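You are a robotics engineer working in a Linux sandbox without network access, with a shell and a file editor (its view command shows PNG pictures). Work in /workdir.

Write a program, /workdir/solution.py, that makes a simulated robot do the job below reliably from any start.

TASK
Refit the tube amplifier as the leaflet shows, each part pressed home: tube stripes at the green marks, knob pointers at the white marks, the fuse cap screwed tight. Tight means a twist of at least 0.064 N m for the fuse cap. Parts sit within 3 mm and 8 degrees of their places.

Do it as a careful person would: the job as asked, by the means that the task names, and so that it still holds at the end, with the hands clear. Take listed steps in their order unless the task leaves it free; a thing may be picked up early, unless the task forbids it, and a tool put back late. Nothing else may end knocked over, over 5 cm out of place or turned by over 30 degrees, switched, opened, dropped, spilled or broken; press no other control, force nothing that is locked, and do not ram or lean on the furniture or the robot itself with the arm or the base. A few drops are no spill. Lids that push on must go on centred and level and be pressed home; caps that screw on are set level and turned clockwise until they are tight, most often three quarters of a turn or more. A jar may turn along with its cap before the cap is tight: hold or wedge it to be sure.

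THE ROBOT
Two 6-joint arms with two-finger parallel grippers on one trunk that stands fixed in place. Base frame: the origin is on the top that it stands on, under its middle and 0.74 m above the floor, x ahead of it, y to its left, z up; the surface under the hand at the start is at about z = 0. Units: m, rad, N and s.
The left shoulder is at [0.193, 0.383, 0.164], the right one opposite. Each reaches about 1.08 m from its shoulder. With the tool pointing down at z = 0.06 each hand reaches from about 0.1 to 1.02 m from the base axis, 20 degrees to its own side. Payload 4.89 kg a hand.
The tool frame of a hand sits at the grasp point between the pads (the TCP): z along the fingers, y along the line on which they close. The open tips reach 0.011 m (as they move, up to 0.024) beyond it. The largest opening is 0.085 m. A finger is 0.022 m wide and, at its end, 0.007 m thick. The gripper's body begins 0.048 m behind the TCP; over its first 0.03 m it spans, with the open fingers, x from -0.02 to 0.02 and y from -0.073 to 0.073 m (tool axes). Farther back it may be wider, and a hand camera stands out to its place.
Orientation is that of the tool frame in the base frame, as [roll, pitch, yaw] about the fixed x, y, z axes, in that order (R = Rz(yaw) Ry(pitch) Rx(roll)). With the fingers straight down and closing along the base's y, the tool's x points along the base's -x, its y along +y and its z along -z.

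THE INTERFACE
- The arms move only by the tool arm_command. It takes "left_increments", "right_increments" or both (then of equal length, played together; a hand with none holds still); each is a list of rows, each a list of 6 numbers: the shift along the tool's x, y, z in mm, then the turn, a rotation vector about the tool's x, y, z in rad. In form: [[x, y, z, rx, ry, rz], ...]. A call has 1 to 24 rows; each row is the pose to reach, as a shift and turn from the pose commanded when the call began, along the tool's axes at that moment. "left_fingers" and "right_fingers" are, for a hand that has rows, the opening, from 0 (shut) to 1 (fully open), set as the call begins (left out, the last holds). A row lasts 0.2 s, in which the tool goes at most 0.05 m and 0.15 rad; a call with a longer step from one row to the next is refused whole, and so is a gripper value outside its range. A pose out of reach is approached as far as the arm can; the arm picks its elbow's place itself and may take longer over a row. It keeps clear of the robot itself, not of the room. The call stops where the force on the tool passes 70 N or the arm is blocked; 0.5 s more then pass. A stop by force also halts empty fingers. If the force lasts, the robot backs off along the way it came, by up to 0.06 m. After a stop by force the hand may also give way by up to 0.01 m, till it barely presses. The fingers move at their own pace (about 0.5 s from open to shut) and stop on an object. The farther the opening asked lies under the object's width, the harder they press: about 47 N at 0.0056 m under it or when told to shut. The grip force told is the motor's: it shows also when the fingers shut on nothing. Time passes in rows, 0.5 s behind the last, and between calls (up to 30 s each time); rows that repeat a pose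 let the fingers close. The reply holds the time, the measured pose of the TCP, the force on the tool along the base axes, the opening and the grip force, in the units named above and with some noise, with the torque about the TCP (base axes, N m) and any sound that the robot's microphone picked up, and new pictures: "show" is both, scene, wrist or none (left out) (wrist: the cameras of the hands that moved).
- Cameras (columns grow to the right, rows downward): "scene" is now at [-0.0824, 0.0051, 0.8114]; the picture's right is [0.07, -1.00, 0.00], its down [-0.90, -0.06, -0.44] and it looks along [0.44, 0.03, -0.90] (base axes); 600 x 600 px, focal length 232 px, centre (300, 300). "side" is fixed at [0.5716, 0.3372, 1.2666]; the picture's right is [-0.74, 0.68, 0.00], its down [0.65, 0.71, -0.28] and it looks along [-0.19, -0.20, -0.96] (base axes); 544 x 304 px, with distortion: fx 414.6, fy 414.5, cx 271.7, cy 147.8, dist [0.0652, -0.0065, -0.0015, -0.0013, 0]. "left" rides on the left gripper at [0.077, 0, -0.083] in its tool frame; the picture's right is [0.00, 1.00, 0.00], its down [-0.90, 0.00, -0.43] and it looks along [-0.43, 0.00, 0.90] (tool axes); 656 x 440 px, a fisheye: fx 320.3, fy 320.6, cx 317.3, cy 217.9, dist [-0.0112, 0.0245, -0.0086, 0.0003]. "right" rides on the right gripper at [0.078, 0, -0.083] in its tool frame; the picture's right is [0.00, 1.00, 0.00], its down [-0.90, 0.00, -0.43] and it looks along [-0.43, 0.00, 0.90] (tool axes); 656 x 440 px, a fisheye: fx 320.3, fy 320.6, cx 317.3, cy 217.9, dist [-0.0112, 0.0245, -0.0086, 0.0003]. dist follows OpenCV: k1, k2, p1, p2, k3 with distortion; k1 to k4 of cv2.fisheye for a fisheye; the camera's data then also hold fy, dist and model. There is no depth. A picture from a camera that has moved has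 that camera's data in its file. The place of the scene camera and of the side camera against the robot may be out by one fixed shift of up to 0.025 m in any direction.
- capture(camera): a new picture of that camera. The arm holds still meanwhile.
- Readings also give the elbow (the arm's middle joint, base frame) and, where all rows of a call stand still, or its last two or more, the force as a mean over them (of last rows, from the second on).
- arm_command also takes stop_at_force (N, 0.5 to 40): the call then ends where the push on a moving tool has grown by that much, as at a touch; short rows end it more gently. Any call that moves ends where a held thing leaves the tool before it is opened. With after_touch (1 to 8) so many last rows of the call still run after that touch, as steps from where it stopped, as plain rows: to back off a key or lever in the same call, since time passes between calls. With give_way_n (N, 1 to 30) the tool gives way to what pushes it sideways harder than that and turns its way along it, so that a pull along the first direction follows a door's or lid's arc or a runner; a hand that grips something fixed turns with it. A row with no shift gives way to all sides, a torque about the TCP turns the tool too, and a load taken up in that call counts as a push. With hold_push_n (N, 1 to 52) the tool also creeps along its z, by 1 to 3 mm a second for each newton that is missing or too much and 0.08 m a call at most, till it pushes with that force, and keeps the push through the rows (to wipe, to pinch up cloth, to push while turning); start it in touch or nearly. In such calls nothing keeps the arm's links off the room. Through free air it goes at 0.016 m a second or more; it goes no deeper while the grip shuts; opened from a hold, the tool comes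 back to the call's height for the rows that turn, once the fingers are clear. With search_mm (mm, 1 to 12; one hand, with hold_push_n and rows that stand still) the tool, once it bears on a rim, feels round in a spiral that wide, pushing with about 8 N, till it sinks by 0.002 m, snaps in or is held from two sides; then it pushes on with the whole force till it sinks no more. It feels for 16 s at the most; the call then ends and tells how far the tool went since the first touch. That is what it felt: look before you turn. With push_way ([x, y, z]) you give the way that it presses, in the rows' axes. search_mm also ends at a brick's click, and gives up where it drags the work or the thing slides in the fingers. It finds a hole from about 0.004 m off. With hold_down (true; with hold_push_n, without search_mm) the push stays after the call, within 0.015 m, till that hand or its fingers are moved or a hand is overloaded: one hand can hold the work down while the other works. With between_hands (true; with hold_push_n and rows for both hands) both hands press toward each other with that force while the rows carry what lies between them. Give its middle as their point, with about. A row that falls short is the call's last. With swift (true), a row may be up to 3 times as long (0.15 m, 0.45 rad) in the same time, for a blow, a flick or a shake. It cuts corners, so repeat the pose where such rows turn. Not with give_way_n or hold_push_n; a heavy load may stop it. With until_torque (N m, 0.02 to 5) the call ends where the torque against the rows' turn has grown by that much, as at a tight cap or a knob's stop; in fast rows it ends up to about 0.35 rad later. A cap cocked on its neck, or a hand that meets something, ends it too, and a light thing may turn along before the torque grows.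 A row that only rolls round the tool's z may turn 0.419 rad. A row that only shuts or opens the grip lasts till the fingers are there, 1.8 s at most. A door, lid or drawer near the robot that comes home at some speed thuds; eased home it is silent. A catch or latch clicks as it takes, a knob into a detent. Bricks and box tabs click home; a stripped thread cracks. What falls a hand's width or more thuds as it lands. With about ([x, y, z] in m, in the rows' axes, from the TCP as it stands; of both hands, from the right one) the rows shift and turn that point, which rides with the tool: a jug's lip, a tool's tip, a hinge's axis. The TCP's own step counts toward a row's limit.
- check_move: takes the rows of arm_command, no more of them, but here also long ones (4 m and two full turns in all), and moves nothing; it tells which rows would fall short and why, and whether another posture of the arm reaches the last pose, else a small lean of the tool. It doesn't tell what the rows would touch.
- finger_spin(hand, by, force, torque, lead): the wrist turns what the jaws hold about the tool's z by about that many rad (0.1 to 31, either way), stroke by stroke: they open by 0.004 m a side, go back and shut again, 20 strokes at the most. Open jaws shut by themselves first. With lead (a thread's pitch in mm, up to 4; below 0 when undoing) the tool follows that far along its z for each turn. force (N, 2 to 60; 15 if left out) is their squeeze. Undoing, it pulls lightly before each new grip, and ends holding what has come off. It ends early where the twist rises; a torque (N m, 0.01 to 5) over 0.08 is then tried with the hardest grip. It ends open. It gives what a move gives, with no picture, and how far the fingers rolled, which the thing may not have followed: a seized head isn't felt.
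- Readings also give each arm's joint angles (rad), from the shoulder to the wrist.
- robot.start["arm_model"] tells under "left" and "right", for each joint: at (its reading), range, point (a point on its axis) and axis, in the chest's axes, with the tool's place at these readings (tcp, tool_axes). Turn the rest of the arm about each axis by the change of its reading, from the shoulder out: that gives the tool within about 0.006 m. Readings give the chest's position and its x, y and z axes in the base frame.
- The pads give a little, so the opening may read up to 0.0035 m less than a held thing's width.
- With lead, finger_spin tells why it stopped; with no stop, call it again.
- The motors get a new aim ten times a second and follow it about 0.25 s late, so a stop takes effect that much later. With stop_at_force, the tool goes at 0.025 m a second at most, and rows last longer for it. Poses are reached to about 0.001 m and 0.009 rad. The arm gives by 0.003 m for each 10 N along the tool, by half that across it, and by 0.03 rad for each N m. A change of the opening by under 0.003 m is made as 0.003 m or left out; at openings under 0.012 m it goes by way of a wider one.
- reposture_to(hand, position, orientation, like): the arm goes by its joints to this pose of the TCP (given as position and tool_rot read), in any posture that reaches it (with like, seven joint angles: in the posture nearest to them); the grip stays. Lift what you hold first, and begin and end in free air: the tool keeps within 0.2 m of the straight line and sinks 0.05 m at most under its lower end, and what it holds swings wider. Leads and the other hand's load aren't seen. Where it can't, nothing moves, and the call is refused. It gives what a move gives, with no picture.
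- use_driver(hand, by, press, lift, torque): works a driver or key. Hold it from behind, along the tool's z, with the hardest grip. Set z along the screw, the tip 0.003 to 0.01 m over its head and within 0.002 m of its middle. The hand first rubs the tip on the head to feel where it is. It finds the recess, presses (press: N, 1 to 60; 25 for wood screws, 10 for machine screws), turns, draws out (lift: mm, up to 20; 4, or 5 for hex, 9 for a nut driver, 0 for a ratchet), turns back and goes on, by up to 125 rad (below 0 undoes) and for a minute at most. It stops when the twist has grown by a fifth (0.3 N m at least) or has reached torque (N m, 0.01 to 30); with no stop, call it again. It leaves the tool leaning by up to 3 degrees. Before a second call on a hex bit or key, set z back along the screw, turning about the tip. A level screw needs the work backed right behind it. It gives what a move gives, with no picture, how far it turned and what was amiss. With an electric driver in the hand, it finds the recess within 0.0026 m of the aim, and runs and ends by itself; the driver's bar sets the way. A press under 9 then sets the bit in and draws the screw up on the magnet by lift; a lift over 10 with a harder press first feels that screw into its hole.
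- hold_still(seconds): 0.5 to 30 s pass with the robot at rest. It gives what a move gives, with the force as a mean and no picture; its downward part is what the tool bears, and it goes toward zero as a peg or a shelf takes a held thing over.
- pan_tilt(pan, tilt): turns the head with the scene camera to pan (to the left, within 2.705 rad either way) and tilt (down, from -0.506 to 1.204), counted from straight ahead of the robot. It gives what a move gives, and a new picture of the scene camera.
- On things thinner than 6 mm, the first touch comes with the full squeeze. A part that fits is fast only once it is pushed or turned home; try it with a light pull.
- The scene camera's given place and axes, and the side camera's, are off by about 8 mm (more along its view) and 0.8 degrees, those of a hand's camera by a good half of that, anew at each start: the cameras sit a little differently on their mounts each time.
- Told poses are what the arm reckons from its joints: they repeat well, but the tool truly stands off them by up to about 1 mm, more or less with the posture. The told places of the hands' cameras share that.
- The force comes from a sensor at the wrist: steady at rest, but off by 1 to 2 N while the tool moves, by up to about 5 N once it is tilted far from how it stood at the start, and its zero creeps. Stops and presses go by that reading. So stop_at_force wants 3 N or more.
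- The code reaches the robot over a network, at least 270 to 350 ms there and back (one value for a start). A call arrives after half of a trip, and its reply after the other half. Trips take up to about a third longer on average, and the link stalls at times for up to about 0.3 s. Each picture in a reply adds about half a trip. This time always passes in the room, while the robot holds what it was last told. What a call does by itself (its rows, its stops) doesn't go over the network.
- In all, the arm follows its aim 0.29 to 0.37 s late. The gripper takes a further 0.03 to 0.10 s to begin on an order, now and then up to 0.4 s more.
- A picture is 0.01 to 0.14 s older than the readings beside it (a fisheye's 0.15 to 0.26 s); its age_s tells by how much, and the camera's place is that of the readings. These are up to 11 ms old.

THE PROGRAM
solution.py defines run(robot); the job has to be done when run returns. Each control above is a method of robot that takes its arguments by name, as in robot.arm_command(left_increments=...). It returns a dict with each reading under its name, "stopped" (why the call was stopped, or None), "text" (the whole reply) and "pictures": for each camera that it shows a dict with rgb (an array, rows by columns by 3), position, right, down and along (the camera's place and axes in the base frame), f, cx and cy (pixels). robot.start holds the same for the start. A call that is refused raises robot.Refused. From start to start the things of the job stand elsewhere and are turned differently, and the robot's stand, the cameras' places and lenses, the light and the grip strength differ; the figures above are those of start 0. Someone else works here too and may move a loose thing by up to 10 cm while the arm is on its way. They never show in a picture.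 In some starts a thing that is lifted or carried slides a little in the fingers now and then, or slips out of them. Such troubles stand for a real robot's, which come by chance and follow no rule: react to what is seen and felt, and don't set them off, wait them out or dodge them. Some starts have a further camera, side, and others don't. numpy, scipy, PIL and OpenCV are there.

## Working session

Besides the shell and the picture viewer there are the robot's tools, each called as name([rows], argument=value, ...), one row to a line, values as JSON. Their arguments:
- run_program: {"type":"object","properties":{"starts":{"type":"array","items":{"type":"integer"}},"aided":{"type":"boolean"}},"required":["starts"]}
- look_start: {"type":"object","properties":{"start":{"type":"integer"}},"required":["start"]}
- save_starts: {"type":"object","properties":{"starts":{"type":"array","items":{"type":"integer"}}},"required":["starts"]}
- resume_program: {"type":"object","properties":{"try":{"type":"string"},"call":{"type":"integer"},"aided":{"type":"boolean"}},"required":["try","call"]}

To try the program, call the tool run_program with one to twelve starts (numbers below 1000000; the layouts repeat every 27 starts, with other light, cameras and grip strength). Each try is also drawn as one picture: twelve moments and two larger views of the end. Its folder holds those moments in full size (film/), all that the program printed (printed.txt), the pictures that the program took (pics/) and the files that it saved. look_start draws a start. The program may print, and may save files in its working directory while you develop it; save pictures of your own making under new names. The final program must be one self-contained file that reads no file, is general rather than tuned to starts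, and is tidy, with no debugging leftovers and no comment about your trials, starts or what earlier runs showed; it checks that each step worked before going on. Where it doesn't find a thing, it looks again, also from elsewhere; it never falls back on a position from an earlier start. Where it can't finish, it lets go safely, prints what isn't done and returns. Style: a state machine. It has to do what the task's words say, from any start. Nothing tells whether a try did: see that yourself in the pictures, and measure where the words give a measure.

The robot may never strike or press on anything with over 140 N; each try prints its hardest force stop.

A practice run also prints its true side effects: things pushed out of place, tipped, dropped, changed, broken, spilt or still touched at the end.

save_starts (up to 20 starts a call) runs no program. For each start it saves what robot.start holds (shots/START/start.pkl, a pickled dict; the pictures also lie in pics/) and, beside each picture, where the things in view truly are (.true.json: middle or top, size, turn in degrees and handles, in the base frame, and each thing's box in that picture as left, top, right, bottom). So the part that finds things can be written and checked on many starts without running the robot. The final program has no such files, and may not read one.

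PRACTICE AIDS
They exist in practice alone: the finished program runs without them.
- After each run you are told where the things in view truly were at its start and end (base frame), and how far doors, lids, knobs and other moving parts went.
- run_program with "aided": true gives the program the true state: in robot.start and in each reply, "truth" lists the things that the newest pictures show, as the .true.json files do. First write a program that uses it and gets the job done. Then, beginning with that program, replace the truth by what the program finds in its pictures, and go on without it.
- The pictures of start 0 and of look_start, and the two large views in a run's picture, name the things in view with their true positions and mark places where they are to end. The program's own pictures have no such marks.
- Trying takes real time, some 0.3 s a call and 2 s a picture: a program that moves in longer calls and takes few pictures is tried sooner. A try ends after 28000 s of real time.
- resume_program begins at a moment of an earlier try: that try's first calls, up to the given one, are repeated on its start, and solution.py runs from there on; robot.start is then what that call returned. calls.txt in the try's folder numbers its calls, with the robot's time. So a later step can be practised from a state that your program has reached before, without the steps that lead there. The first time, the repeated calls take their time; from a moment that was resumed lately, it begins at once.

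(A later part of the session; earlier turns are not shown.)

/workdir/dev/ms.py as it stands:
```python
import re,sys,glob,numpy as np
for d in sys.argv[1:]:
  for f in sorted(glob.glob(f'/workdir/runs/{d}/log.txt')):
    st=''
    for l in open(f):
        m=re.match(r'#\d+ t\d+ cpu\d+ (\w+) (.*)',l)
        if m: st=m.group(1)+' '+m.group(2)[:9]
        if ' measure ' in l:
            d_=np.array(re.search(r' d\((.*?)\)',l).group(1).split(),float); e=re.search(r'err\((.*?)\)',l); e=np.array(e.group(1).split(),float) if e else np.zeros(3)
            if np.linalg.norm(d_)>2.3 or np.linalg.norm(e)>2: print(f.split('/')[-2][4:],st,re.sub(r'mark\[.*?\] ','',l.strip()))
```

```bash
cd /workdir; grep -n "locate" runs/020_start53/log.txt | awk '{print $1,$3,$4,$5,$6,$7}' | tail -32 | paste - - ; grep -n "fuse cap" runs/020_start53/log.txt | head -40 | cut -c1-100
```

```text
188: n3 d(-0.0 -0.3 0.0) a-0.01	205: n7 d(-0.2 0.4 0.0) a0.01
206: n6 d(0.2 0.2 0.0) a0.08	232: n6 d(-0.1 -0.2 0.0) a0.08
233: n5 d(-0.2 -0.1 0.0) a0.07	264: n5 d(0.4 -0.2 0.0) a-0.01
265: n4 d(-0.3 -0.0 0.0) a0.01	285: n4 d(-0.2 0.6 0.0) a-0.02
286: n4 d(-0.2 -0.2 0.0) a0.05	307: n4 d(0.3 0.2 0.0) a0.06
308: n4 d(0.1 -0.3 0.0) a0.00	328: n4 d(-0.2 0.0 0.0) a0.01
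329: n4 d(0.0 -0.3 0.0) a0.03	346: n4 d(-0.5 -0.4 0.0) a-0.06
347: n3 d(-0.2 0.2 0.0) a-0.07	364: n4 d(0.1 -0.3 0.0) a-0.03
365: n1 d(-0.2 0.6 0.0) a-0.03	430: n0 d(0.0 0.0 0.0) a-0.03
431: n0 d(0.0 0.0 0.0) a-12.21	437: n0 d(0.0 0.0 0.0) a-0.03
438: n47 d(1.7 2.4 0.0) a6.52	442: n53 d(-0.0 -0.0 0.0) a6.48
446: n49 d(-0.0 0.2 0.0) a6.55	450: n41 d(0.2 -0.1 0.0) a6.47
454: n44 d(-0.2 0.0 0.0) a6.55	458: n46 d(0.1 0.1 0.0) a6.53
462: n45 d(0.1 -0.1 0.0) a6.53	466: n45 d(-0.0 -0.0 0.0) a6.54
470: n42 d(-0.0 0.0 0.0) a6.50	474: n48 d(0.0 -0.1 0.0) a6.52
478: n49 d(-0.0 0.0 0.0) a6.44	482: n49 d(-0.1 0.1 0.0) a6.51
356:#640 t1686 cpu247 CHOOSE fuse cap 14
357:#640 t1686 cpu248 INSPECT fuse cap 14 (376.5 -270.1 13.2)
359:#642 t1689 cpu248 PICK fuse cap 14
361:#647 t1699 cpu249 ASSESS fuse cap 14
363:#648 t1699 cpu250 ALIGN fuse cap 14
367:#653 t1712 cpu252 ENTER fuse cap 14
370:#655 t1719 cpu252 PRESS fuse cap 14
373:#656 t1720 cpu252 SCREW fuse cap 14
425:!! Setback: the fuse cap did not take the thread.
426:#904 t2263 cpu254 RECOVER fuse cap 14
427:#905 t2266 cpu255 ASSESS fuse cap 14
429:#906 t2266 cpu255 ALIGN fuse cap 14
433:!! Setback: the fuse cap slipped out of the right hand.
434:#909 t2274 cpu256 RECOVER fuse cap 14
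435:#909 t2274 cpu256 CHOOSE fuse cap 14
436:#909 t2274 cpu256 SURVEY fuse cap 14
439:   missing [('fuse cap', 1)] mem502
440:#963 t2394 cpu278 CHOOSE fuse cap 14
441:#963 t2394 cpu278 SURVEY fuse cap 14
443:   missing [('fuse cap', 1)] mem502
444:#1018 t2531 cpu298 CHOOSE fuse cap 14
445:#1018 t2531 cpu298 SURVEY fuse cap 14
447:   missing [('fuse cap', 1)] mem502
448:#1076 t2674 cpu316 CHOOSE fuse cap 14
449:#1076 t2674 cpu316 SURVEY fuse cap 14
451:   missing [('fuse cap', 1)] mem502
452:#1132 t2812 cpu334 CHOOSE fuse cap 14
453:#1132 t2812 cpu334 SURVEY fuse cap 14
455:   missing [('fuse cap', 1)] mem502
456:#1189 t2952 cpu353 CHOOSE fuse cap 14
457:#1189 t2952 cpu353 SURVEY fuse cap 14
459:   missing [('fuse cap', 1)] mem504
460:#1246 t3092 cpu373 CHOOSE fuse cap 14
461:#1246 t3092 cpu373 SURVEY fuse cap 14
463:   missing [('fuse cap', 1)] mem505
464:#1304 t3234 cpu393 CHOOSE fuse cap 14
465:#1304 t3234 cpu393 SURVEY fuse cap 14
467:   missing [('fuse cap', 1)] mem505
468:#1361 t3374 cpu411 CHOOSE fuse cap 14
469:#1361 t3374 cpu411 SURVEY fuse cap 14
```

View /workdir/runs/020_start53/film.png

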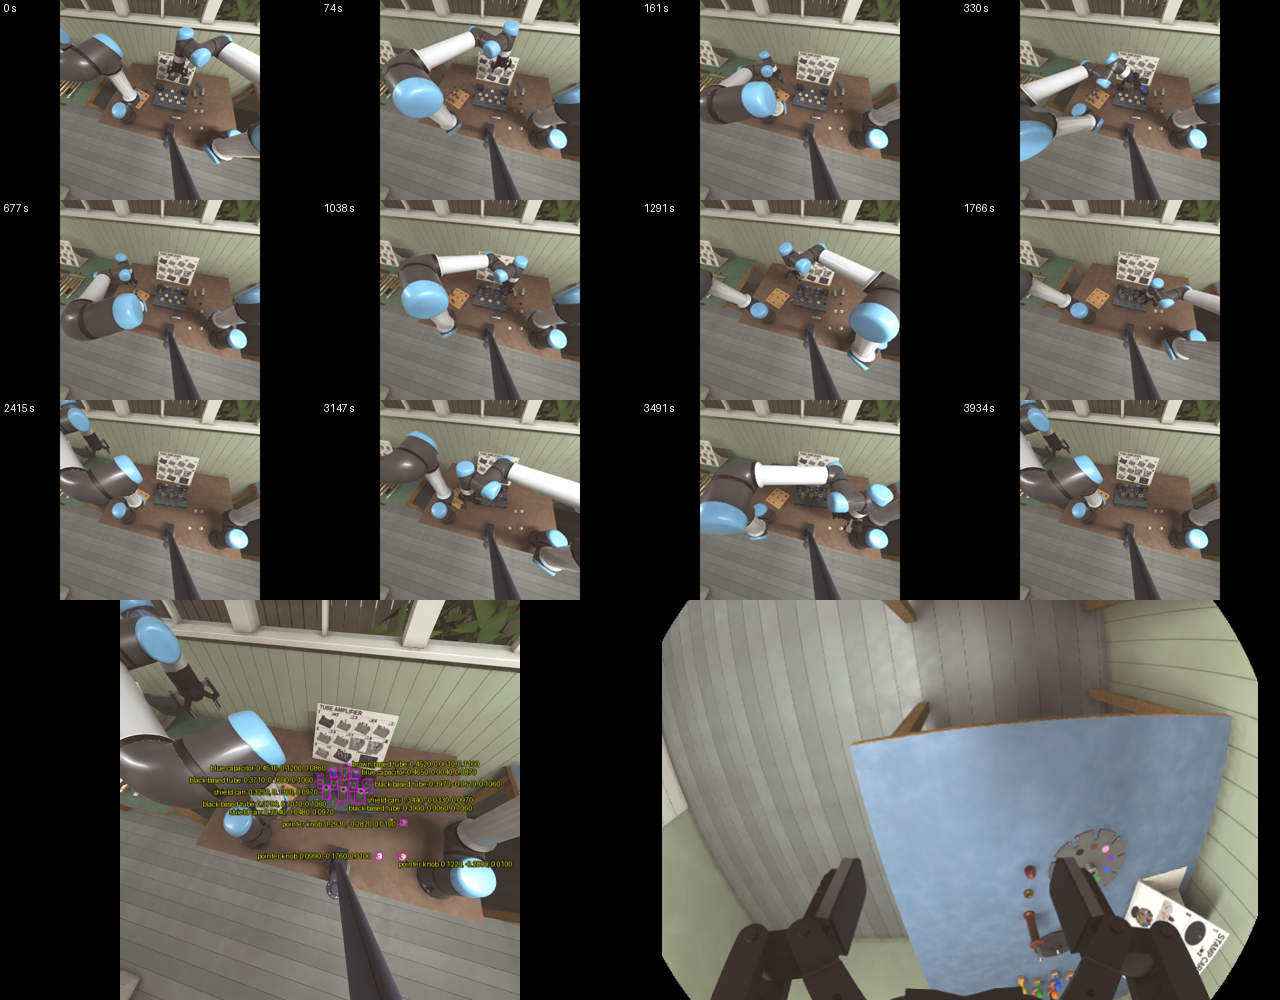

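```bash
cd /workdir; sed -n 358,434p runs/020_start53/log.txt | sed "s/'hold_push_n': 4//; s/'until_torque': 0.12/T/" | cut -c1-200 | awk 'NR<44 || NR%5==0 || NR>62'
```

```text
   #642 sight r True d(-0.9 -0.2 0.0) s0.51 ax0.0
#642 t1689 cpu248 PICK fuse cap 14
   #644 sight r True d(0.1 0.2 0.0) s0.53 ax0.0
#647 t1699 cpu249 ASSESS fuse cap 14
   #648 measure r foot(0.1 0.1 36.4) d(-0.2 0.1 0.4) ax(-0.8 0.8 -1000.0) s0.53
#648 t1699 cpu250 ALIGN fuse cap 14
   locate n4 d(0.1 -0.3 0.0) a-0.03
   locate n1 d(-0.2 0.6 0.0) a-0.03
   #653 measure r foot(-0.1 0.2 36.5) d(-0.2 0.1 0.1) ax(-1.1 1.4 -1000.0) s0.53
#653 t1712 cpu252 ENTER fuse cap 14
   #655 r {'stop_at_force': 5} (304.6 -95.5 110.8) F[-0.1, -0.2, -0.5] Tz0.0 w20.7 ['touch']
   depth 2.9
#655 t1719 cpu252 PRESS fuse cap 14
   #656 r {'hold_push_n': 6} (304.3 -96.2 107.1) F[-3.0, -3.7, 6.7] Tz-0.02 w20.7 []
   depth 6.6
#656 t1720 cpu252 SCREW fuse cap 14
   #657 r {, T} (304.2 -96.2 107.0) F[0.0, -1.4, 0.1] Tz-0.03 w20.7 ['stopped in row 4 (right hand): the torque grew by the amount asked; the commanded pose is now the measured one']
   #671 r {, T} (304.5 -95.2 106.1) F[4.2, -4.0, 5.3] Tz0.0 w20.3 []
   #675 r {, T} (305.0 -94.7 104.1) F[7.1, -3.9, 3.4] Tz0.01 w20.7 []
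   #679 r {, T} (304.8 -95.3 103.9) F[6.1, -3.1, 3.7] Tz0.01 w20.3 []
   #683 r {, T} (304.1 -94.7 103.5) F[-0.4, -0.6, -0.6] Tz-0.02 w20.3 ['stopped in row 3 (right hand): the torque grew by the amount asked; the commanded pose is now the measured one']
   #697 r {, T} (304.8 -95.3 104.9) F[3.7, -3.4, 4.5] Tz-0.01 w20.7 []
   #701 r {, T} (304.7 -95.1 103.6) F[2.4, -4.3, 4.7] Tz0.01 w20.3 []
   #705 r {, T} (304.5 -95.4 103.4) F[6.4, -2.8, 3.6] Tz0.03 w20.7 []
   #709 r {, T} (305.0 -95.0 102.8) F[9.1, -5.0, 3.4] Tz0.03 w20.7 []
   #713 r {, T} (305.1 -94.6 102.1) F[12.7, -5.3, 2.4] Tz0.01 w20.3 []
   #717 r {, T} (303.9 -94.9 101.9) F[1.5, -0.6, -0.1] Tz0.0 w20.3 ['stopped in row 7 (right hand): the torque grew by the amount asked; the commanded pose is now the measured one']
   #731 r {, T} (304.2 -95.4 104.1) F[-1.4, -4.3, 5.6] Tz-0.01 w20.3 []
   #735 r {, T} (305.0 -94.9 102.1) F[-0.9, -1.2, 4.2] Tz0.03 w20.7 []
   #739 r {, T} (304.8 -94.8 101.6) F[2.7, -0.5, 4.7] Tz0.03 w20.3 []
   #743 r {, T} (304.4 -94.8 101.8) F[1.7, -1.1, 0.2] Tz-0.02 w20.7 ['stopped in row 8 (right hand): the torque grew by the amount asked; the commanded pose is now the measured one']
   #757 r {, T} (304.4 -95.2 102.7) F[-0.3, -4.6, 5.6] Tz-0.01 w20.3 []
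   #761 r {, T} (304.1 -94.2 101.1) F[0.6, -0.4, 0.0] Tz-0.02 w20.7 ['stopped in row 3 (right hand): the torque grew by the amount asked; the commanded pose is now the measured one']
   #775 r {, T} (304.3 -95.4 103.1) F[-0.1, -1.3, 5.4] Tz0.01 w20.3 []
   #779 r {, T} (304.8 -94.7 100.9) F[3.2, -0.9, 4.4] Tz0.01 w20.7 []
   #783 r {, T} (304.0 -95.4 101.0) F[3.8, -3.8, 5.0] Tz0.02 w20.3 []
   #787 r {, T} (304.6 -95.0 100.4) F[4.1, -4.3, 5.0] Tz0.02 w20.7 []
   #791 r {, T} (304.8 -94.8 99.9) F[4.9, -3.5, 2.0] Tz0.03 w20.7 []
   #795 r {, T} (305.1 -94.8 100.2) F[1.8, 0.1, 4.6] Tz0.18 w20.3 []
   #799 r {, T} (304.2 -95.1 99.3) F[3.1, -3.3, 3.6] Tz0.17 w20.3 []
   #803 r {, T} (304.6 -95.1 98.0) F[6.1, -2.8, 3.9] Tz0.21 w20.7 []
   #807 r {, T} (304.6 -94.9 97.8) F[6.5, -2.8, 4.2] Tz0.16 w20.3 []
   #811 r {, T} (304.5 -95.1 96.4) F[5.8, -2.5, 3.7] Tz0.18 w20.3 []
   #819 r {, T} (304.8 -94.9 94.7) F[5.5, -2.6, 3.9] Tz0.21 w20.3 []
   #839 r {, T} (304.5 -94.8 92.5) F[5.0, -3.1, 4.0] Tz0.17 w20.3 []
   #859 r {, T} (304.4 -94.8 88.2) F[5.5, -2.9, 3.6] Tz0.2 w20.3 []
   #876 r {} (303.6 -94.4 86.2) F[2.3, -3.2, 4.4] Tz-0.02 w20.3 []
   #888 r {} (303.7 -94.7 86.4) F[-4.0, -1.5, 5.9] Tz-0.02 w20.3 []
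   #892 r {} (303.8 -94.2 86.8) F[-1.6, 3.8, 2.1] Tz-0.02 w20.3 []
   #896 r {} (303.6 -94.7 87.6) F[-4.0, 2.3, 3.3] Tz-0.01 w19.9 []
   #900 r {} (303.8 -94.4 87.6) F[-4.3, 1.9, 2.8] Tz-0.01 w20.3 []
   #904 r {} (303.8 -94.3 87.6) F[-5.5, 1.7, 5.4] Tz-0.04 w20.7 []
!! Setback: the fuse cap did not take the thread.
#904 t2263 cpu254 RECOVER fuse cap 14
#905 t2266 cpu255 ASSESS fuse cap 14
   #906 measure r foot(2.3 0.1 34.8) d(2.1 0.1 0.4) ax(0.7 -0.1 -1000.0) s0.00
#906 t2266 cpu255 ALIGN fuse cap 14
   locate n0 d(0.0 0.0 0.0) a-0.03
   locate n0 d(0.0 0.0 0.0) a-12.21
   #909 r {} (323.8 -61.9 214.1) F[0.4, 0.0, -0.1] Tz0.01 w0.0 ['heard: thud', 'stopped in row 7 (right hand): the held thing left the tool; the commanded pose is now the measured one']
!! Setback: the fuse cap slipped out of the right hand.
#909 t2274 cpu256 RECOVER fuse cap 14
```

```bash
cd /workdir/dev; cat > sc.py <<'E'
import sys,pickle,glob,numpy as np
from scipy.spatial.transform import Rotation as R
for d in sorted(sum([glob.glob(f'/workdir/runs/{a}') for a in sys.argv[1:]],[])):
    D=pickle.load(open(d+'/dev.pkl','rb')); S=D['snaps']; ks=[k for k,s in enumerate(S) if s[1]=='SCREW']
    if not ks: continue
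    a,b=S[ks[0]][0],S[ks[0]+1][0]; out=[]; tot=0
    for n in range(a+1,b+1):
        name,kw,r,_=D['calls'][n]; h='left' if 'left_increments' in kw else 'right'; p=D['calls'][n-1][2]
        ang=np.degrees((R.from_euler('xyz',p[h+'_tool_rot']).inv()*R.from_euler('xyz',r[h+'_tool_rot'])).as_rotvec()[2])
        if 'until_torque' in kw: tot+=ang; out.append(f" [{ang:.0f}{'!' if r['stopped'] else ''} z{r[h+'_position'][2]*1000:.0f} T{r[h+'_wrist_torque'][2]*100:.0f}]")
        elif len(kw)==1 and abs(ang)<3 and len(kw[h+'_increments'])==2: out.append(f"{r[h+'_wrist_torque'][2]*100:.0f},")
    print(d[-11:],h[0],f'tot{tot:.0f}',''.join(out)[:520])
E
python sc.py '019*' '020*'
```

```text
/019_start0 r tot823  [37 z106 T-1] [37 z106 T3] [37 z104 T2] [2! z104 T-1]-2,-2,-2,0,-2,0,0,1,2,2, [37 z105 T2] [37 z104 T2] [37 z103 T3] [38 z104 T4] [37 z102 T3] [37! z102 T1]0,2,3,2,1,2,1,0,1,3, [37 z104 T1] [1! z104 T-2]1,3,0,1,2,2,3,2,4,4, [37 z104 T1] [37 z104 T1] [1! z104 T-1]3,3,0,1,3,2,2,-1,1,1, [37 z103 T0] [37! z103 T0]2,2,4,4,2,2,2,1,1,1, [37 z102 T3] [37 z102 T3] [37 z101 T2] [37 z101 T2] [37 z101 T1] [37 z101 T1] [37 z101 T2] [1! z101 T-1]3,1,1,1,1,1,1,3,1,1, [37 z102 T9] [6! z101 T1]14,
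019_start11 r tot937  [14! z110 T1]1,1,2,3,2,2,2,2,2,3, [48 z103 T2] [48 z103 T3] [48 z101 T3] [49 z101 T4] [1! z101 T-2]3,1,3,3,2,3,4,2,3,3, [48 z103 T2] [49 z101 T1] [49 z100 T3] [48 z100 T4] [49 z99 T4] [48 z99 T3] [48 z99 T2] [48 z99 T3] [49 z100 T1] [48 z99 T5] [48 z98 T3] [48 z99 T3] [49 z98 T3] [3! z100 T-1]1,2,3,3,4,2,1,2,3,2, [48 z99 T26] [48 z98 T24] [1! z98 T-12]9,4,8,13,16,24,
019_start12 l tot660  [37 z107 T6] [37 z104 T7] [38 z106 T5] [37 z106 T4] [8! z103 T1]1,2,4,3,5,5,7,5,4,4, [38 z105 T5] [3! z103 T1]4,5,8,6,6,4,2,4,4,4, [37 z105 T3] [2! z103 T2]5,5,3,1,4,4,2,4,3,3, [37 z104 T2] [16! z103 T2]5,5,4,5,4,5,5,6,4,5, [-1! z104 T3]6,6,5,3,5,3,4,5,3,4, [0! z105 T1]4,2,4,3,4,3,4,3,4,3, [37 z105 T3] [37 z103 T4] [37 z102 T2] [37 z102 T4] [36 z103 T4] [1! z102 T3]4,1,3,4,4,2,4,3,2,3, [37 z103 T5] [37 z104 T5] [1! z101 T0]4,2,2,3,5,3,5,2,2,3, [37 z103 T1] [37 z101 T11] [36 z102 T26] [1! z102 T-8]12,10,34,
019_start13 r tot941  [49 z112 T0] [49 z104 T3] [9! z103 T2]1,1,1,2,1,2,4,2,2,2, [44! z104 T1]3,3,2,2,2,3,1,1,3,3, [48 z104 T3] [16! z102 T0]2,3,1,2,2,0,3,2,1,1, [48 z104 T3] [48 z102 T4] [48 z102 T5] [49 z102 T5] [49 z101 T2] [48 z101 T3] [48 z101 T4] [48 z100 T4] [48 z100 T3] [49 z100 T3] [48 z100 T4] [49 z100 T3] [48 z100 T3] [48 z99 T9] [2! z100 T-5]8,10,9,10,11,12,12,12,12,11, [48 z100 T22] [1! z100 T-10]13,
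/019_start2 r tot748  [48 z111 T2] [48 z104 T3] [48 z102 T1] [49 z102 T-2] [16! z102 T-2]2,2,1,2,1,2,3,4,2,2, [49 z102 T2] [49 z102 T2] [49 z100 T4] [48 z102 T1] [49 z101 T-3] [49 z101 T1] [1! z101 T-3]0,1,0,-1,1,1,1,0,1,1, [49 z101 T5] [48 z101 T1] [49 z100 T1] [48 z100 T2] [48 z100 T12] [2! z100 T-12]11,12,30,
/019_start3 r tot793  [37 z106 T2] [36! z104 T1]2,0,2,2,2,2,2,2,3,0, [7! z105 T0]3,1,1,1,2,2,2,1,2,2, [37 z105 T1] [4! z104 T-1]2,1,1,1,3,1,2,2,2,2, [37 z105 T1] [36 z104 T5] [37 z103 T3] [38 z102 T5] [37 z102 T5] [37 z103 T4] [37 z102 T4] [37 z102 T2] [37 z102 T2] [37 z102 T0] [38 z103 T2] [37 z102 T2] [37 z103 T2] [6! z102 T-1]1,2,2,2,2,3,1,0,1,1, [37 z103 T2] [37 z102 T1] [-0! z102 T-2]1,1,1,2,-1,2,1,2,1,1, [37 z104 T1] [37 z101 T1] [36 z102 T39] [-0! z102 T-12]7,10,19,
/019_start4 r tot763  [0! z108 T3]4,3,4,4,4,3,3,4,4,4, [37 z106 T5] [37 z104 T3] [38 z102 T4] [38 z102 T5] [38 z103 T4] [38 z102 T3] [37 z102 T5] [37 z103 T4] [37 z102 T3] [37 z103 T3] [37 z101 T2] [4! z101 T-1]3,3,3,2,1,4,4,4,4,4, [38 z103 T2] [1! z101 T1]4,3,3,2,3,4,3,4,3,3, [7! z103 T1]3,4,2,2,1,4,3,3,2,2, [37 z103 T3] [4! z103 T0]2,3,3,3,3,2,2,2,2,2, [37 z102 T3] [37 z102 T4] [37 z101 T4] [37 z100 T2] [37 z101 T3] [38 z101 T3] [0! z101 T-1]3,2,2,3,3,1,3,2,2,2, [37 z101 T10] [3! z100 T-11]14,13,40,
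/019_start6 r tot832  [37 z107 T2] [37 z105 T2] [38 z106 T2] [6! z104 T1]3,4,5,3,3,4,3,4,5,4, [37 z106 T2] [37 z104 T1] [37 z103 T1] [37 z104 T2] [37 z103 T2] [4! z104 T-2]3,1,2,1,2,3,1,3,1,1, [37 z105 T2] [36 z105 T-1] [1! z104 T-2]2,3,2,2,2,1,2,2,3,3, [37 z105 T2] [38 z103 T1] [6! z103 T2]2,1,4,3,3,3,3,-1,1,3, [37 z104 T3] [7! z104 T-1]0,3,1,2,2,0,2,2,2,3, [37 z104 T2] [-0! z103 T-1]0,2,1,2,1,2,2,2,2,2, [1! z104 T-1]1,2,2,2,2,3,3,3,1,3, [1! z104 T-2]2,1,3,2,4,2,3,5,3,4, [0! z104 T-1]0,2,1,1,1,2,2,2,2,1, [37 z104 T2] [36 z102 T5] [36 
020_start35 l tot1102  [2! z107 T1]1,3,3,3,3,4,3,2,1,1, [3! z106 T-2]1,1,0,0,0,0,0,-1,-1,-2, [37 z106 T-3] [37 z105 T2] [8! z104 T-1]1,1,0,0,1,1,0,-1,1,0, [37 z106 T0] [9! z104 T-1]3,2,1,3,2,3,1,1,0,1, [38 z106 T1] [37 z106 T1] [37 z104 T2] [11! z104 T-2]-3,-1,3,2,1,0,1,-1,0,0, [37 z104 T1] [37 z103 T1] [6! z104 T-1]1,2,1,4,2,3,3,2,0,0, [37 z104 T1] [37 z104 T0] [37! z103 T0]1,1,1,1,0,1,-1,0,-1,2, [37 z104 T1] [37 z102 T2] [37 z102 T2] [37 z101 T3] [37 z101 T-3] [38 z101 T5] [36 z101 T12] [36 z101 T26] [36 z100 T27] [36 z99 T28] [36 z99
020_start37 l tot710  [38 z107 T2] [38 z104 T3] [37 z106 T-2] [37 z105 T-3] [3! z105 T-1]1,2,1,0,2,1,1,0,0,1, [37 z106 T3] [37 z106 T0] [36 z104 T-1] [37 z104 T1] [38 z105 T-2] [37 z105 T1] [37 z103 T-2] [37 z103 T2] [37 z104 T0] [37 z102 T1] [2! z102 T-1]0,0,2,1,1,0,1,2,1,0, [38 z104 T1] [37 z103 T1] [37 z103 T1] [37 z101 T1] [1! z103 T0]1,0,-1,1,1,3,2,-2,3,5, [36 z102 T46] [1! z103 T-12]13,28,
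020_start41 r tot1333  [37 z106 T0] [37 z104 T1] [37 z104 T1] [37 z105 T1] [37 z104 T2] [36 z103 T2] [37 z102 T1] [5! z103 T-2]1,0,1,0,0,0,0,0,1,0, [37 z105 T1] [37 z103 T2] [38 z103 T1] [37 z102 T1] [37 z101 T1] [37 z101 T1] [37 z100 T3] [6! z101 T-2]1,1,2,0,2,1,1,0,0,-1, [38 z103 T2] [37 z102 T2] [37 z100 T-1] [3! z100 T-3]1,-1,0,2,2,1,1,1,1,2, [37 z101 T1] [37 z101 T18] [36 z99 T18] [36 z98 T18] [36 z98 T19] [37 z96 T18] [36 z96 T19] [36 z94 T19] [36 z94 T18] [36 z94 T19] [36 z93 T16] [36 z92 T20] [37 z92 T16] [36 z91 T17] [36 z91 T1
020_start42 r tot1340  [16! z106 T-1]2,1,0,1,0,1,2,1,1,1, [38 z106 T0] [-0! z104 T-4]0,0,0,0,1,0,0,-1,1,1, [1! z106 T-3]0,-2,-1,-1,-1,0,-1,-1,-1,1, [37 z106 T-1] [37 z103 T0] [37 z103 T0] [37 z103 T1] [37 z102 T0] [37 z103 T-2] [37 z103 T0] [37 z102 T-1] [1! z102 T-3]0,-1,-1,0,-1,1,1,0,1,-1, [37 z104 T0] [37 z102 T0] [38 z102 T1] [37 z103 T-1] [37 z102 T-1] [37 z102 T0] [3! z101 T-2]1,0,0,0,0,1,-1,-2,-2,0, [37 z102 T-2] [37 z102 T3] [37 z102 T22] [36 z100 T21] [36 z99 T22] [36 z99 T22] [36 z99 T22] [37 z97 T21] [37 z97 T22] [36 z95 T19]
020_start47 r tot372  [33 z106 T3] [37 z106 T7] [37 z102 T-2] [36 z103 T1] [4! z103 T-3]-2,0,1,0,0,0,0,0,-1,0, [38 z104 T-3] [37 z104 T1] [37 z102 T1] [37 z102 T0] [0! z102 T-4]0,1,1,1,1,1,1,1,0,1, [-0! z104 T-3]1,1,0,0,0,1,1,0,1,0, [37 z103 T-1] [37 z102 T0] [2! z102 T-1]1,0,2,
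020_start50 l tot810  [48 z106 T3] [9! z104 T0]3,2,3,2,1,2,2,3,2,2, [49 z106 T1] [48 z106 T2] [49 z104 T2] [48 z104 T3] [48 z103 T3] [2! z105 T-1]0,-1,2,1,2,-1,2,3,-1,1, [49 z105 T3] [49 z105 T2] [5! z104 T3]2,1,2,3,3,3,3,3,2,1, [48 z105 T3] [48 z102 T3] [49 z103 T3] [28! z103 T0]3,3,2,2,2,3,2,2,2,2, [48 z104 T3] [32! z102 T-1]0,3,3,3,3,2,3,4,2,3, [6! z103 T-5]4,5,6,7,7,8,8,9,9,10, [48 z102 T39] [48 z101 T41] [47 z101 T41] [1! z100 T-10]14,
020_start52 r tot717  [37 z106 T2] [37 z105 T4] [37 z104 T2] [37 z104 T0] [37 z104 T2] [37 z103 T3] [37 z103 T4] [37 z102 T3] [37 z103 T3] [36 z102 T4] [11! z102 T2]4,3,3,4,4,3,3,3,3,3, [37 z104 T1] [37 z104 T1] [37 z102 T2] [37 z102 T2] [37 z102 T3] [37 z101 T1] [37 z101 T4] [37 z101 T2] [37 z101 T13] [3! z102 T-11]14,
020_start53 r tot1415  [1! z107 T-3]-3,0,-2,-3,-2,-1,0,-2,0,-2, [37 z106 T0] [37 z104 T1] [37 z104 T1] [0! z104 T-2]1,1,0,0,0,0,1,2,1,0, [37 z105 T-1] [37 z104 T1] [37 z103 T3] [37 z103 T3] [38 z102 T1] [11! z102 T0]2,2,0,0,-1,1,-1,1,1,2, [37 z104 T-1] [37 z102 T3] [37 z102 T3] [16! z102 T-2]0,-2,0,-1,-1,1,0,0,1,1, [37 z103 T-1] [0! z101 T-2]-2,1,1,2,1,1,1,0,1,1, [37 z103 T1] [37 z101 T1] [37 z101 T2] [37 z100 T2] [37 z100 T3] [36 z100 T18] [36 z99 T17] [36 z98 T21] [36 z98 T16] [36 z96 T18] [36 z96 T19] [36 z95 T21] [36 z95 T19] [36 z9
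```

```bash
cd /workdir; grep -h "heard" runs/020*/log.txt | grep -o "heard: [a-z ,]*" | sort | uniq -c; n=$(grep -n "touched something" runs/020_start47/log.txt | cut -d: -f1); sed -n "$((n-14)),$((n+42))p" runs/020_start47/log.txt | cut -c1-220
```

```text
    132 heard: snap
      1 heard: thud
#410 t1190 cpu299 PRESS red tube 7
   #411 r {'hold_push_n': 25} (304.3 31.7 125.5) F[-5.2, -6.0, 22.7] Tz-0.03 w26.8 ['heard: snap']
   depth 13.2
#411 t1191 cpu299 RELEASE red tube 7
#413 t1196 cpu299 CHOOSE red tube 8
#413 t1196 cpu308 INSPECT red tube 8 (129.6 93.5 14.0)
   #416 sight r True d(1.1 -0.7 0.2) s0.58 ax-168.0 | err(0.7 -0.2 0.2) yaw-92.0 tilt93
   #421 sight l True d(-0.5 -0.6 -0.3) s0.58 ax-171.2 mark-80.9 z-0.12 | err(0.2 -0.7 -0.0) yaw-92.0 tilt93
#421 t1230 cpu309 PICK red tube 8
   #424 sight l True d(-0.3 0.9 0.1) s0.59 ax-170.7 mark-80.9 z-0.12 | err(-0.0 0.2 0.1) yaw-92.0 tilt93
#427 t1248 cpu310 ASSESS red tube 8
#427 t1248 cpu310 PASS_OVER red tube 8
   #431 measure l foot(17.4 0.2 21.4) d(-4.5 0.2 11.4) ax(-1000.0 0.1 6.3) s0.22 mark[0.   0.99 0.11] world-4.9 | err(0.3 -1.8 6.0) yaw48.0 tilt77
   #433 r {'stop_at_force': 8} (310.4 -13.6 312.9) F[-1.2, -2.5, -0.1] Tz-0.14 w42.4 ['touch']
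!! Setback: the right hand touched something on its way.
#433 t1267 cpu312 RECOVER red tube 8
#434 t1268 cpu312 ASSESS red tube 8
#434 t1268 cpu312 PASS_OVER red tube 8
   #440 measure l foot(17.8 0.0 21.0) d(0.5 -0.2 -0.4) ax(-1000.0 0.1 -3.0) s0.22 mark[-0.    0.5   0.86] world-50.9 | err(-0.7 -1.5 6.3) yaw43.0 tilt79
#445 t1297 cpu314 ASSESS red tube 8
   #446 measure r foot(-1.1 0.1 65.9) d(-1.3 0.1 -2.7) ax(46.7 -10.7 -998.9) s0.22 | err(-6.2 -6.4 5.5) yaw45.0 tilt79
#446 t1297 cpu314 PASS_OVER red tube 8
   #451 measure r foot(13.1 0.6 58.8) d(14.2 0.5 -7.1) ax(-114.0 -21.1 -993.3) s0.26 | err(-4.0 -15.0 8.5) yaw12.0 tilt75
#456 t1323 cpu316 ASSESS red tube 8
#456 t1323 cpu316 PASS_OVER red tube 8
   #461 measure l foot(34.1 0.7 -6.5) d(13.1 0.7 -16.6) ax(-988.9 -0.1 148.5) s0.33 | err(0.4 -0.6 4.0) yaw13.0 tilt81
#461 t1336 cpu317 ASSESS red tube 8
#461 t1336 cpu317 SET_DOWN red tube 8
   #464 l {'stop_at_force': 5} (635.5 186.6 24.5) F[-0.4, 1.0, 0.3] Tz-0.02 w28.1 ['touch']
#466 t1356 cpu319 CHOOSE red tube 8
#466 t1356 cpu330 INSPECT red tube 8 (637.0 188.0 13.9)
   #469 sight l True d(-5.3 -6.5 0.5) s0.65 ax-0.7 | err(-1.3 0.5 0.4) yaw76.0 tilt93
   #472 sight l True d(0.4 0.4 -0.2) s0.66 ax-2.1 mark88.5 z-0.19 | err(-0.9 0.9 0.1) yaw76.0 tilt93
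#472 t1380 cpu331 PICK red tube 8
   #474 sight l True d(0.1 0.1 -0.1) s0.67 ax-1.8 mark88.5 z-0.19 | err(-0.8 1.0 0.0) yaw76.0 tilt93
#477 t1393 cpu332 ASSESS red tube 8
#477 t1393 cpu332 PASS_OVER red tube 8
   #481 measure l foot(22.4 0.2 9.8) d(0.2 0.2 -0.8) ax(-998.5 -0.1 54.3) s0.67 mark[0.01 0.98 0.19] world-7.7 | err(0.0 0.9 0.2) yaw71.0 tilt46
#486 t1417 cpu333 ASSESS red tube 8
   #487 measure r foot(-1.4 -0.1 67.3) d(-0.2 -0.1 -0.9) ax(-2.2 16.3 -999.9) s0.67 mark[ 1.    0.06 -0.  ] world-10.2 | err(-0.8 -0.1 0.0) yaw71.0 tilt46
#487 t1417 cpu334 ALIGN red tube 8
   locate n6 d(0.1 -0.3 0.0) a0.01
   locate n5 d(-0.2 0.5 0.0) a0.03
   #494 measure r foot(-1.3 0.2 66.9) d(0.1 0.3 -0.3) ax(-1.2 12.7 -999.9) s0.67 mark[ 1.    0.04 -0.  ] world-179.5 | err(-0.2 1.1 0.4) yaw-90.0 tilt0
#494 t1436 cpu336 ENTER red tube 8
   #496 r {'stop_at_force': 5} (302.5 -50.6 126.0) F[-1.5, -1.1, 0.0] Tz-0.01 w26.8 ['touch']
   depth 12.1
#496 t1442 cpu336 PRESS red tube 8
   #497 r {'hold_push_n': 25} (302.7 -50.4 124.8) F[-2.9, -5.5, 23.0] Tz-0.02 w26.8 ['heard: snap']
   depth 13.3
#497 t1444 cpu336 RELEASE red tube 8
#499 t1448 cpu336 CHOOSE red tube 9
#499 t1448 cpu346 INSPECT red tube 9 (406.4 181.8 41.6)
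   #502 sight l True d(0.5 -0.2 0.0) s0.44 ax0.0 mark149.6 z0.00 | err(-0.1 0.6 -0.4) yaw-119.0 tilt0
#502 t1467 cpu346 PICK red tube 9
   #505 sight l True d(0.0 -0.2 0.0) s0.47 ax0.0 mark152.0 z0.00 | err(-0.0 0.5 -0.4) yaw-119.0 tilt0
#508 t1479 cpu347 ASSESS red tube 9
```

```bash
cd /workdir/dev; export OMP_NUM_THREADS=1 OPENBLAS_NUM_THREADS=1; n=$(grep -n "can slipped" ../runs/020_start47/log.txt | cut -d: -f1); sed -n "$((n-14)),$((n+12))p" ../runs/020_start47/log.txt | cut -c1-200; cat t27.py t33.py; python ms.py '020*' | cut -c1-200 | head -50
```

```text
   depth 12.0
#516 t1496 cpu349 PRESS red tube 9
   #517 l {'hold_push_n': 25} (303.8 -132.0 125.1) F[-3.8, 4.7, 21.1] Tz-0.02 w26.8 ['heard: snap']
   depth 13.2
#517 t1497 cpu349 RELEASE red tube 9
#519 t1501 cpu349 CHOOSE shield can 10
#519 t1501 cpu350 INSPECT shield can 10 (54.2 -164.0 19.7)
   #523 sight r True d(-0.3 -0.6 -0.1) s0.46 ax-129.6 | err(-0.1 0.4 0.5) yaw-130.0 tilt90
   #527 sight l True d(0.9 0.8 0.6) s0.40 ax-129.9 c0.34 | err(0.8 1.2 1.1) yaw-130.0 tilt90
#527 t1528 cpu351 PICK shield can 10
   #533 sight r True d(-0.9 -0.9 -0.9) s0.42 ax-129.7 c0.65 | err(-0.1 0.2 0.3) yaw-130.0 tilt90
#536 t1556 cpu352 ASSESS shield can 10
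#536 t1556 cpu352 PASS_OVER shield can 10
   #537 r {} (130.4 -85.0 98.2) F[-1.0, -1.1, -0.7] Tz-0.1 w0.0 ['stopped in row 8 (right hand): the held thing left the tool; the commanded pose is now the measured one']
!! Setback: the shield can slipped out of the right hand.
#537 t1559 cpu352 RECOVER shield can 10
#537 t1559 cpu352 CHOOSE shield can 10
#537 t1559 cpu352 SURVEY shield can 10
   locate n49 d(-0.3 -0.8 0.0) a-0.01
   missing [] mem509
#594 t1681 cpu375 CHOOSE shield can 10
#594 t1681 cpu375 INSPECT shield can 10 (452.7 -381.4 19.4)
   #598 sight r True d(-0.5 -1.1 -0.0) s0.46 ax-68.2 c0.49 | err(-0.8 0.5 0.4) yaw-68.0 tilt90
#598 t1712 cpu376 PICK shield can 10
   #602 sight r True d(0.8 -1.2 0.2) s0.31 ax-68.8 c0.72 | err(0.0 -0.6 0.6) yaw-68.0 tilt90
#605 t1730 cpu376 ASSESS shield can 10
#605 t1730 cpu376 PASS_OVER shield can 10
from rl import *
from t24 import TN
# kinematic-only chain of loads, scored against the truth
def P(R,n,h):
    rd=R.reading(n); return Pose(h,np.array(rd[h+'_position']),Rotation.from_euler('xyz',rd[h+'_tool_rot']).as_matrix(),rd[h+'_grip_width'])
def flat(l): return replace(l,middle=l.middle*(1,0,1),axis=unit(l.axis*(1,0,1)))
def chain(run):
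    R=Run(run); grips=[n for n,c in sorted(R.calls.items()) if c[0]=='arm_command' and 0.0 in (c[1].get('left_fingers'),c[1].get('right_fingers'))]
    state=lambda n:[x for x in R.snaps if x[0]<n][-1][1]
    ev=sorted([(n,'g',None) for n in grips]+[(e[1][-1],e[0],[fancy(x) for x in e]) for e in R.events],key=lambda x:x[0]); load=None; out=[]
    for n,k,e in ev:
        if k=='sight': part=e[3]
        elif k=='g':
            h='left' if 'left_fingers' in R.calls[n][1] else 'right'
            if state(n)=='PICK': load=flat(part.relative(P(R,n,h))); hand=h; hops=0; ok=True
            elif state(n)=='PASS_OVER': load=flat(load.moved(P(R,n,hand)).relative(P(R,n,h))); hand=h; hops+=1
        else:
            if state(n)=='ASSESS' and [x for x in R.snaps if x[0]<n][-2][1]=='RECOVER': ok=False
            if ok: out.append((R,n,e,state(n),hand,hops,load,P(R,n,hand)))
    return out
if __name__=='__main__':
  for run in sys.argv[1].split(','):
    for R,n,e,st,hand,hops,load,pose in chain(run):
        p=load.moved(pose); T=[t for t in R.truth(n) if TN[p.kind] in t['name']+' ' and np.linalg.norm(t['centre']-p.middle)<0.012]
        if T and hops<2 and st=='ALIGN': t=T[0]; print(run[-1],n,p.kind[:8],hand[0],hops,((p.middle-t['centre'])@pose.axes*1000).round(1),'tilt',round(np.degrees(np.arccos(p.axis[2])),1),t['tilt'],'lean',(p.axis@pose.axes*57.3)[:2].round(1))
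from rl import *
import sys
R=Run(sys.argv[1]); a,b=int(sys.argv[2]),int(sys.argv[3]); key=sys.argv[4]
for n in range(a,b+1):
    name,kw,rd,pics=R.calls[n]; h='left' if any(k.startswith('left') for k in kw) or kw.get('camera')=='left' else 'right'
    rd2=R.reading(n); p=np.array(rd2[h+'_position'])
    T=[t for t in rd.get('truth',[]) if key in t['name'] and np.linalg.norm(np.array(t['centre'])-p)<0.09]
    T=sorted(T,key=lambda t:np.linalg.norm(np.array(t['centre'])-p))[:1]
    print(n,name[:3],h[0],{k:v for k,v in kw.items() if not k.endswith(('increments','way'))},(p*1000).round(1),np.degrees(rd2[h+'_tool_rot']).round(1),rd2[h+'_ft_force'],rd2[h+'_wrist_torque'],[(t['centre'],t['yaw'],t['tilt']) for t in T])
start35 PASS_OVER shield ca #407 measure r foot(27.6 0.1 13.2) d(0.4 0.1 -2.5) ax(-978.3 0.9 -207.0) s0.39 c1.20 | err(0.4 -0.2 0.7) yaw-90.0 tilt48
start35 ASSESS knob 16 #788 measure r foot(1.4 0.1 28.1) d(1.4 0.1 -1.9) ax(-26.3 0.4 -999.7) s0.31 world38.7 | err(-0.5 -0.4 1.3) yaw-51.0 tilt0
start35 ALIGN knob 16 #793 measure r foot(1.3 0.1 28.2) d(-0.1 0.0 0.1) ax(-26.4 0.3 -999.7) s0.31 world0.8 | err(-0.4 0.5 2.0) yaw-90.0 tilt2
start41 PASS_OVER black tub #182 measure l foot(42.4 0.2 12.0) d(-0.1 0.2 0.8) ax(-996.6 -0.1 -83.0) s0.40 | err(0.3 2.0 1.5) yaw45.0 tilt46
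start41 ASSESS black tub #189 measure r foot(1.7 0.1 87.5) d(2.5 0.1 -0.8) ax(-95.1 6.3 -995.4) s0.43 | err(0.4 0.1 1.2) yaw45.0 tilt46
start47 PASS_OVER red tube  #431 measure l foot(17.4 0.2 21.4) d(-4.5 0.2 11.4) ax(-1000.0 0.1 6.3) s0.22 world-4.9 | err(0.3 -1.8 6.0) yaw48.0 tilt77
start47 PASS_OVER red tube  #440 measure l foot(17.8 0.0 21.0) d(0.5 -0.2 -0.4) ax(-1000.0 0.1 -3.0) s0.22 world-50.9 | err(-0.7 -1.5 6.3) yaw43.0 tilt79
start47 ASSESS red tube  #446 measure r foot(-1.1 0.1 65.9) d(-1.3 0.1 -2.7) ax(46.7 -10.7 -998.9) s0.22 | err(-6.2 -6.4 5.5) yaw45.0 tilt79
start47 PASS_OVER red tube  #451 measure r foot(13.1 0.6 58.8) d(14.2 0.5 -7.1) ax(-114.0 -21.1 -993.3) s0.26 | err(-4.0 -15.0 8.5) yaw12.0 tilt75
start47 PASS_OVER red tube  #461 measure l foot(34.1 0.7 -6.5) d(13.1 0.7 -16.6) ax(-988.9 -0.1 148.5) s0.33 | err(0.4 -0.6 4.0) yaw13.0 tilt81
start47 ALIGN shield ca #656 measure l foot(0.3 0.6 77.5) d(0.3 0.1 -0.0) ax(-4.7 1.0 -1000.0) s0.26 c2.98 | err(-1.3 1.6 1.2) yaw0.0 tilt0
start47 ASSESS knob 16 #863 measure l foot(-1.3 0.9 31.6) d(-1.3 0.9 1.0) ax(-36.1 -1.8 -999.3) s0.38 world-65.3 | err(1.9 -0.3 -1.3) yaw-155.0 tilt0
start47 ASSESS knob 18 #943 measure l foot(-2.0 0.7 31.2) d(-1.7 0.7 2.0) ax(2.7 -3.5 -1000.0) s0.34 world141.2 | err(-2.8 1.2 -1.3) yaw51.0 tilt0
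start47 ALIGN knob 18 #949 measure l foot(1.0 0.6 25.9) d(3.0 -0.1 -5.3) ax(2.0 2.8 -1000.0) s0.49 world-0.9 | err(-1.2 1.2 0.3) yaw-91.0 tilt0
start50 ASSESS black tub #166 measure r foot(2.1 0.0 89.3) d(2.8 0.0 0.7) ax(-11.5 -1.2 -999.9) s0.44 | err(-0.2 0.4 0.3) yaw67.0 tilt46
start52 PASS_OVER capacitor #119 measure r foot(14.7 0.1 7.1) d(-1.2 0.1 -5.3) ax(-949.6 0.6 313.5) s0.59 c2.53 | err(0.1 0.2 0.2) yaw-93.0 tilt63
start52 PASS_OVER black tub #235 measure l foot(43.5 0.3 8.2) d(0.6 0.3 2.0) ax(-995.3 -0.3 -97.3) s0.43 | err(0.4 2.5 2.1) yaw-112.0 tilt45
start52 PASS_OVER shield ca #520 measure r foot(26.9 0.1 -1.0) d(0.3 0.1 -2.6) ax(-957.3 -2.1 289.1) s0.28 c1.77 | err(0.2 0.0 0.6) yaw-90.0 tilt47
start53 PASS_OVER capacitor #125 measure r foot(15.4 -0.4 11.6) d(-0.5 -0.4 -0.0) ax(-999.7 -0.0 25.6) s0.63 c2.23 | err(0.7 1.8 1.1) yaw-97.0 tilt46
start53 PASS_OVER shield ca #533 measure r foot(27.9 0.2 11.1) d(0.2 0.2 -2.7) ax(-982.1 -0.9 -188.4) s0.00 c1.49 | err(0.4 0.5 1.1) yaw-90.0 tilt49
```

```bash
cd /workdir/dev; export OMP_NUM_THREADS=1 OPENBLAS_NUM_THREADS=1; cat rl.py; python t33.py 020_start47 424 433 'red based' | cut -c1-230;  python t33.py 020_start47 534 538 'shield' | cut -c1-230; grep -n "INSPECT shield" ../runs/020_start47/log.txt; du -sh ../runs/020_start47/*
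```

```text
"""helpers for the folders of dev runs"""
from lib import *
_src=open('/workdir/dev/hook.py').read(); exec(_src[_src.index('def plain'):_src.index('TNAME')])
from PIL import Image
class Run:
    def __init__(s,name):
        s.dir=glob.glob(f'/workdir/runs/{name}')[0]; D=pickle.load(open(s.dir+'/dev.pkl','rb')); s.calls,s.snaps,s.events=D['calls'],D['snaps'],D['events']
        s.cams=fancy(s.snaps[-1][2]['cameras']); s.first=min(s.calls)
        s.caps=[n for n,c in sorted(s.calls.items()) if c[3]]
        s.files=sorted((f for f in glob.glob(s.dir+'/pics/*.png') if not os.path.basename(f).startswith('000')),key=lambda f:int(os.path.basename(f).split('_')[0]))
    def reading(s,n):
        return next(s.calls[k][2] for k in range(n,s.first-1,-1) if k in s.calls and 'clock' in s.calls[k][2])
    def view(s,n):
        (h,pic),=s.calls[n][3].items(); f=s.files[len(s.files)-len(s.caps)+s.caps.index(n)]; assert h in f
        v=mkview(s.cams[h],h,dict(pic,rgb=np.array(Image.open(f).convert('RGB'))),s.reading(n),any(e[0]=='measure' and n in e[1] for e in s.events)); v.n=n; return v
    def snap(s,n):
        return fancy([x for x in s.snaps if x[0]<=n][-1][2])
    def bench(s,n):
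        b=Bench(None); b.__dict__.update(s.snap(n)['bench']); return b
    def event(s,n):
        return [[fancy(x) for x in e] for e in s.events if n in e[1]][-1]
    def part(s,n):
        e=s.event(n)
        if e[0]=='sight': return e[3]
        rd=s.reading(n); h=e[2]
        return e[4].moved(Pose(h,np.array(rd[h+'_position']),Rotation.from_euler('xyz',rd[h+'_tool_rot']).as_matrix()))
    def truth(s,n): return s.calls[n][2].get('truth',[])
if __name__=='__main__':
    R=Run(sys.argv[1]); mode=sys.argv[2]; ns=[int(a) for a in sys.argv[3:]]
    if mode=='full': show([R.view(n).rgb for n in ns],2 if len(ns)<5 else 3,labels=[str(n) for n in ns],scale=1 if len(ns)<5 else 0.75)
    else: show([overlay(R.view(n),R.part(n),r=int(mode),k=max(1,200//int(mode))) for n in ns],4,labels=[str(n) for n in ns])
424 cap l {'camera': 'left'} [143.8  94.1  66.4] [179.8   0.2   8.7] [-0.3, 0.3, -0.4] [-0.07, -0.02, -0.03] [([0.13, 0.093, 0.014], -92.0, 93)]
425 arm l {'stop_at_force': 8} [143.7  95.5  25.2] [-179.8    1.3    9.3] [-0.2, 0.6, -0.6] [-0.09, -0.02, -0.03] [([0.13, 0.093, 0.014], -92.0, 93)]
426 arm l {'left_fingers': 0.0} [143.8  95.4  25.4] [-179.8    1.2    9.3] [-0.6, 0.3, -0.4] [-0.07, -0.07, -0.03] [([0.13, 0.093, 0.014], -93.0, 92)]
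427 arm l {} [143.5  95.5  45.4] [-179.8    1.2    9.3] [-0.1, 0.3, -0.9] [-0.07, -0.01, -0.06] [([0.13, 0.093, 0.034], -93.0, 92)]
428 arm l {} [310.3  44.5 282.2] [179.9  47.7  89.8] [1.7, 0.1, -1.9] [-0.15, 0.23, -0.34] [([0.311, 0.018, 0.275], 48.0, 77)]
429 arm r {'right_fingers': 0.49656630109670985} [309.8 -39.7 349.4] [179.6  44.9 -90.2] [-1.5, -2.0, 0.3] [0.21, -0.1, -0.17] []
430 cap l {'camera': 'left'} [310.1  44.5 282. ] [179.8  47.7  89.8] [1.6, 0.4, -2.2] [-0.21, 0.22, -0.32] [([0.31, 0.018, 0.275], 48.0, 77)]
431 cap r {'camera': 'right'} [309.8 -39.7 349.4] [179.6  44.9 -90.2] [-1.5, -2.0, 0.3] [0.21, -0.1, -0.17] []
432 arm r {'right_fingers': 0.49656630109670985} [310.6 -47.1 348.6] [-137.7    4.3   -5.1] [-1.5, -1.3, 0.1] [0.17, -0.12, -0.17] []
433 arm r {'stop_at_force': 8} [310.4 -13.6 312.9] [-137.7    4.    -4.8] [-1.2, -2.5, -0.1] [0.15, -0.07, -0.14] [([0.311, 0.019, 0.273], 47.0, 77)]
534 arm r {'stop_at_force': 8} [  72.5 -142.3   25.6] [-179.7    1.2   50.2] [-1.4, -0.7, -0.4] [0.09, -0.18, -0.01] [([0.054, -0.165, 0.019], -130.0, 90)]
535 arm r {'right_fingers': 0.0} [  72.6 -142.3   25.8] [-179.6    1.2   50.2] [-1.2, -1.5, 0.0] [0.23, -0.15, -0.01] [([0.054, -0.165, 0.019], -47.0, 90)]
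536 arm r {} [  72.5 -142.2   45.6] [-179.9    1.3   50.2] [-1.2, -1.1, -1.9] [0.14, -0.15, -0.03] [([0.054, -0.165, 0.039], 61.0, 90)]
537 arm r {} [130.4 -85.   98.2] [-166.6    7.4    3.4] [-1.0, -1.1, -0.7] [0.18, -0.1, -0.1] []
538 arm r {'right_fingers': 1.0} [314.9 -35.4 223.6] [ 170.5   -6.5 -158. ] [-1.3, -1.1, -1.8] [0.19, -0.12, -0.08] []
254:#519 t1501 cpu350 INSPECT shield can 10 (54.2 -164.0 19.7)
269:#594 t1681 cpu375 INSPECT shield can 10 (452.7 -381.4 19.4)
291:#629 t1787 cpu380 INSPECT shield can 11 (273.9 -284.7 19.2)
312:#662 t1868 cpu387 INSPECT shield can 12 (81.7 -86.5 19.5)
24K	../runs/020_start47/calls.txt
6.8M	../runs/020_start47/dev.pkl
2.1M	../runs/020_start47/film
1.1M	../runs/020_start47/film.png
36K	../runs/020_start47/log.txt
80M	../runs/020_start47/pics
0	../runs/020_start47/printed.txt
124K	../runs/020_start47/solution.py
```

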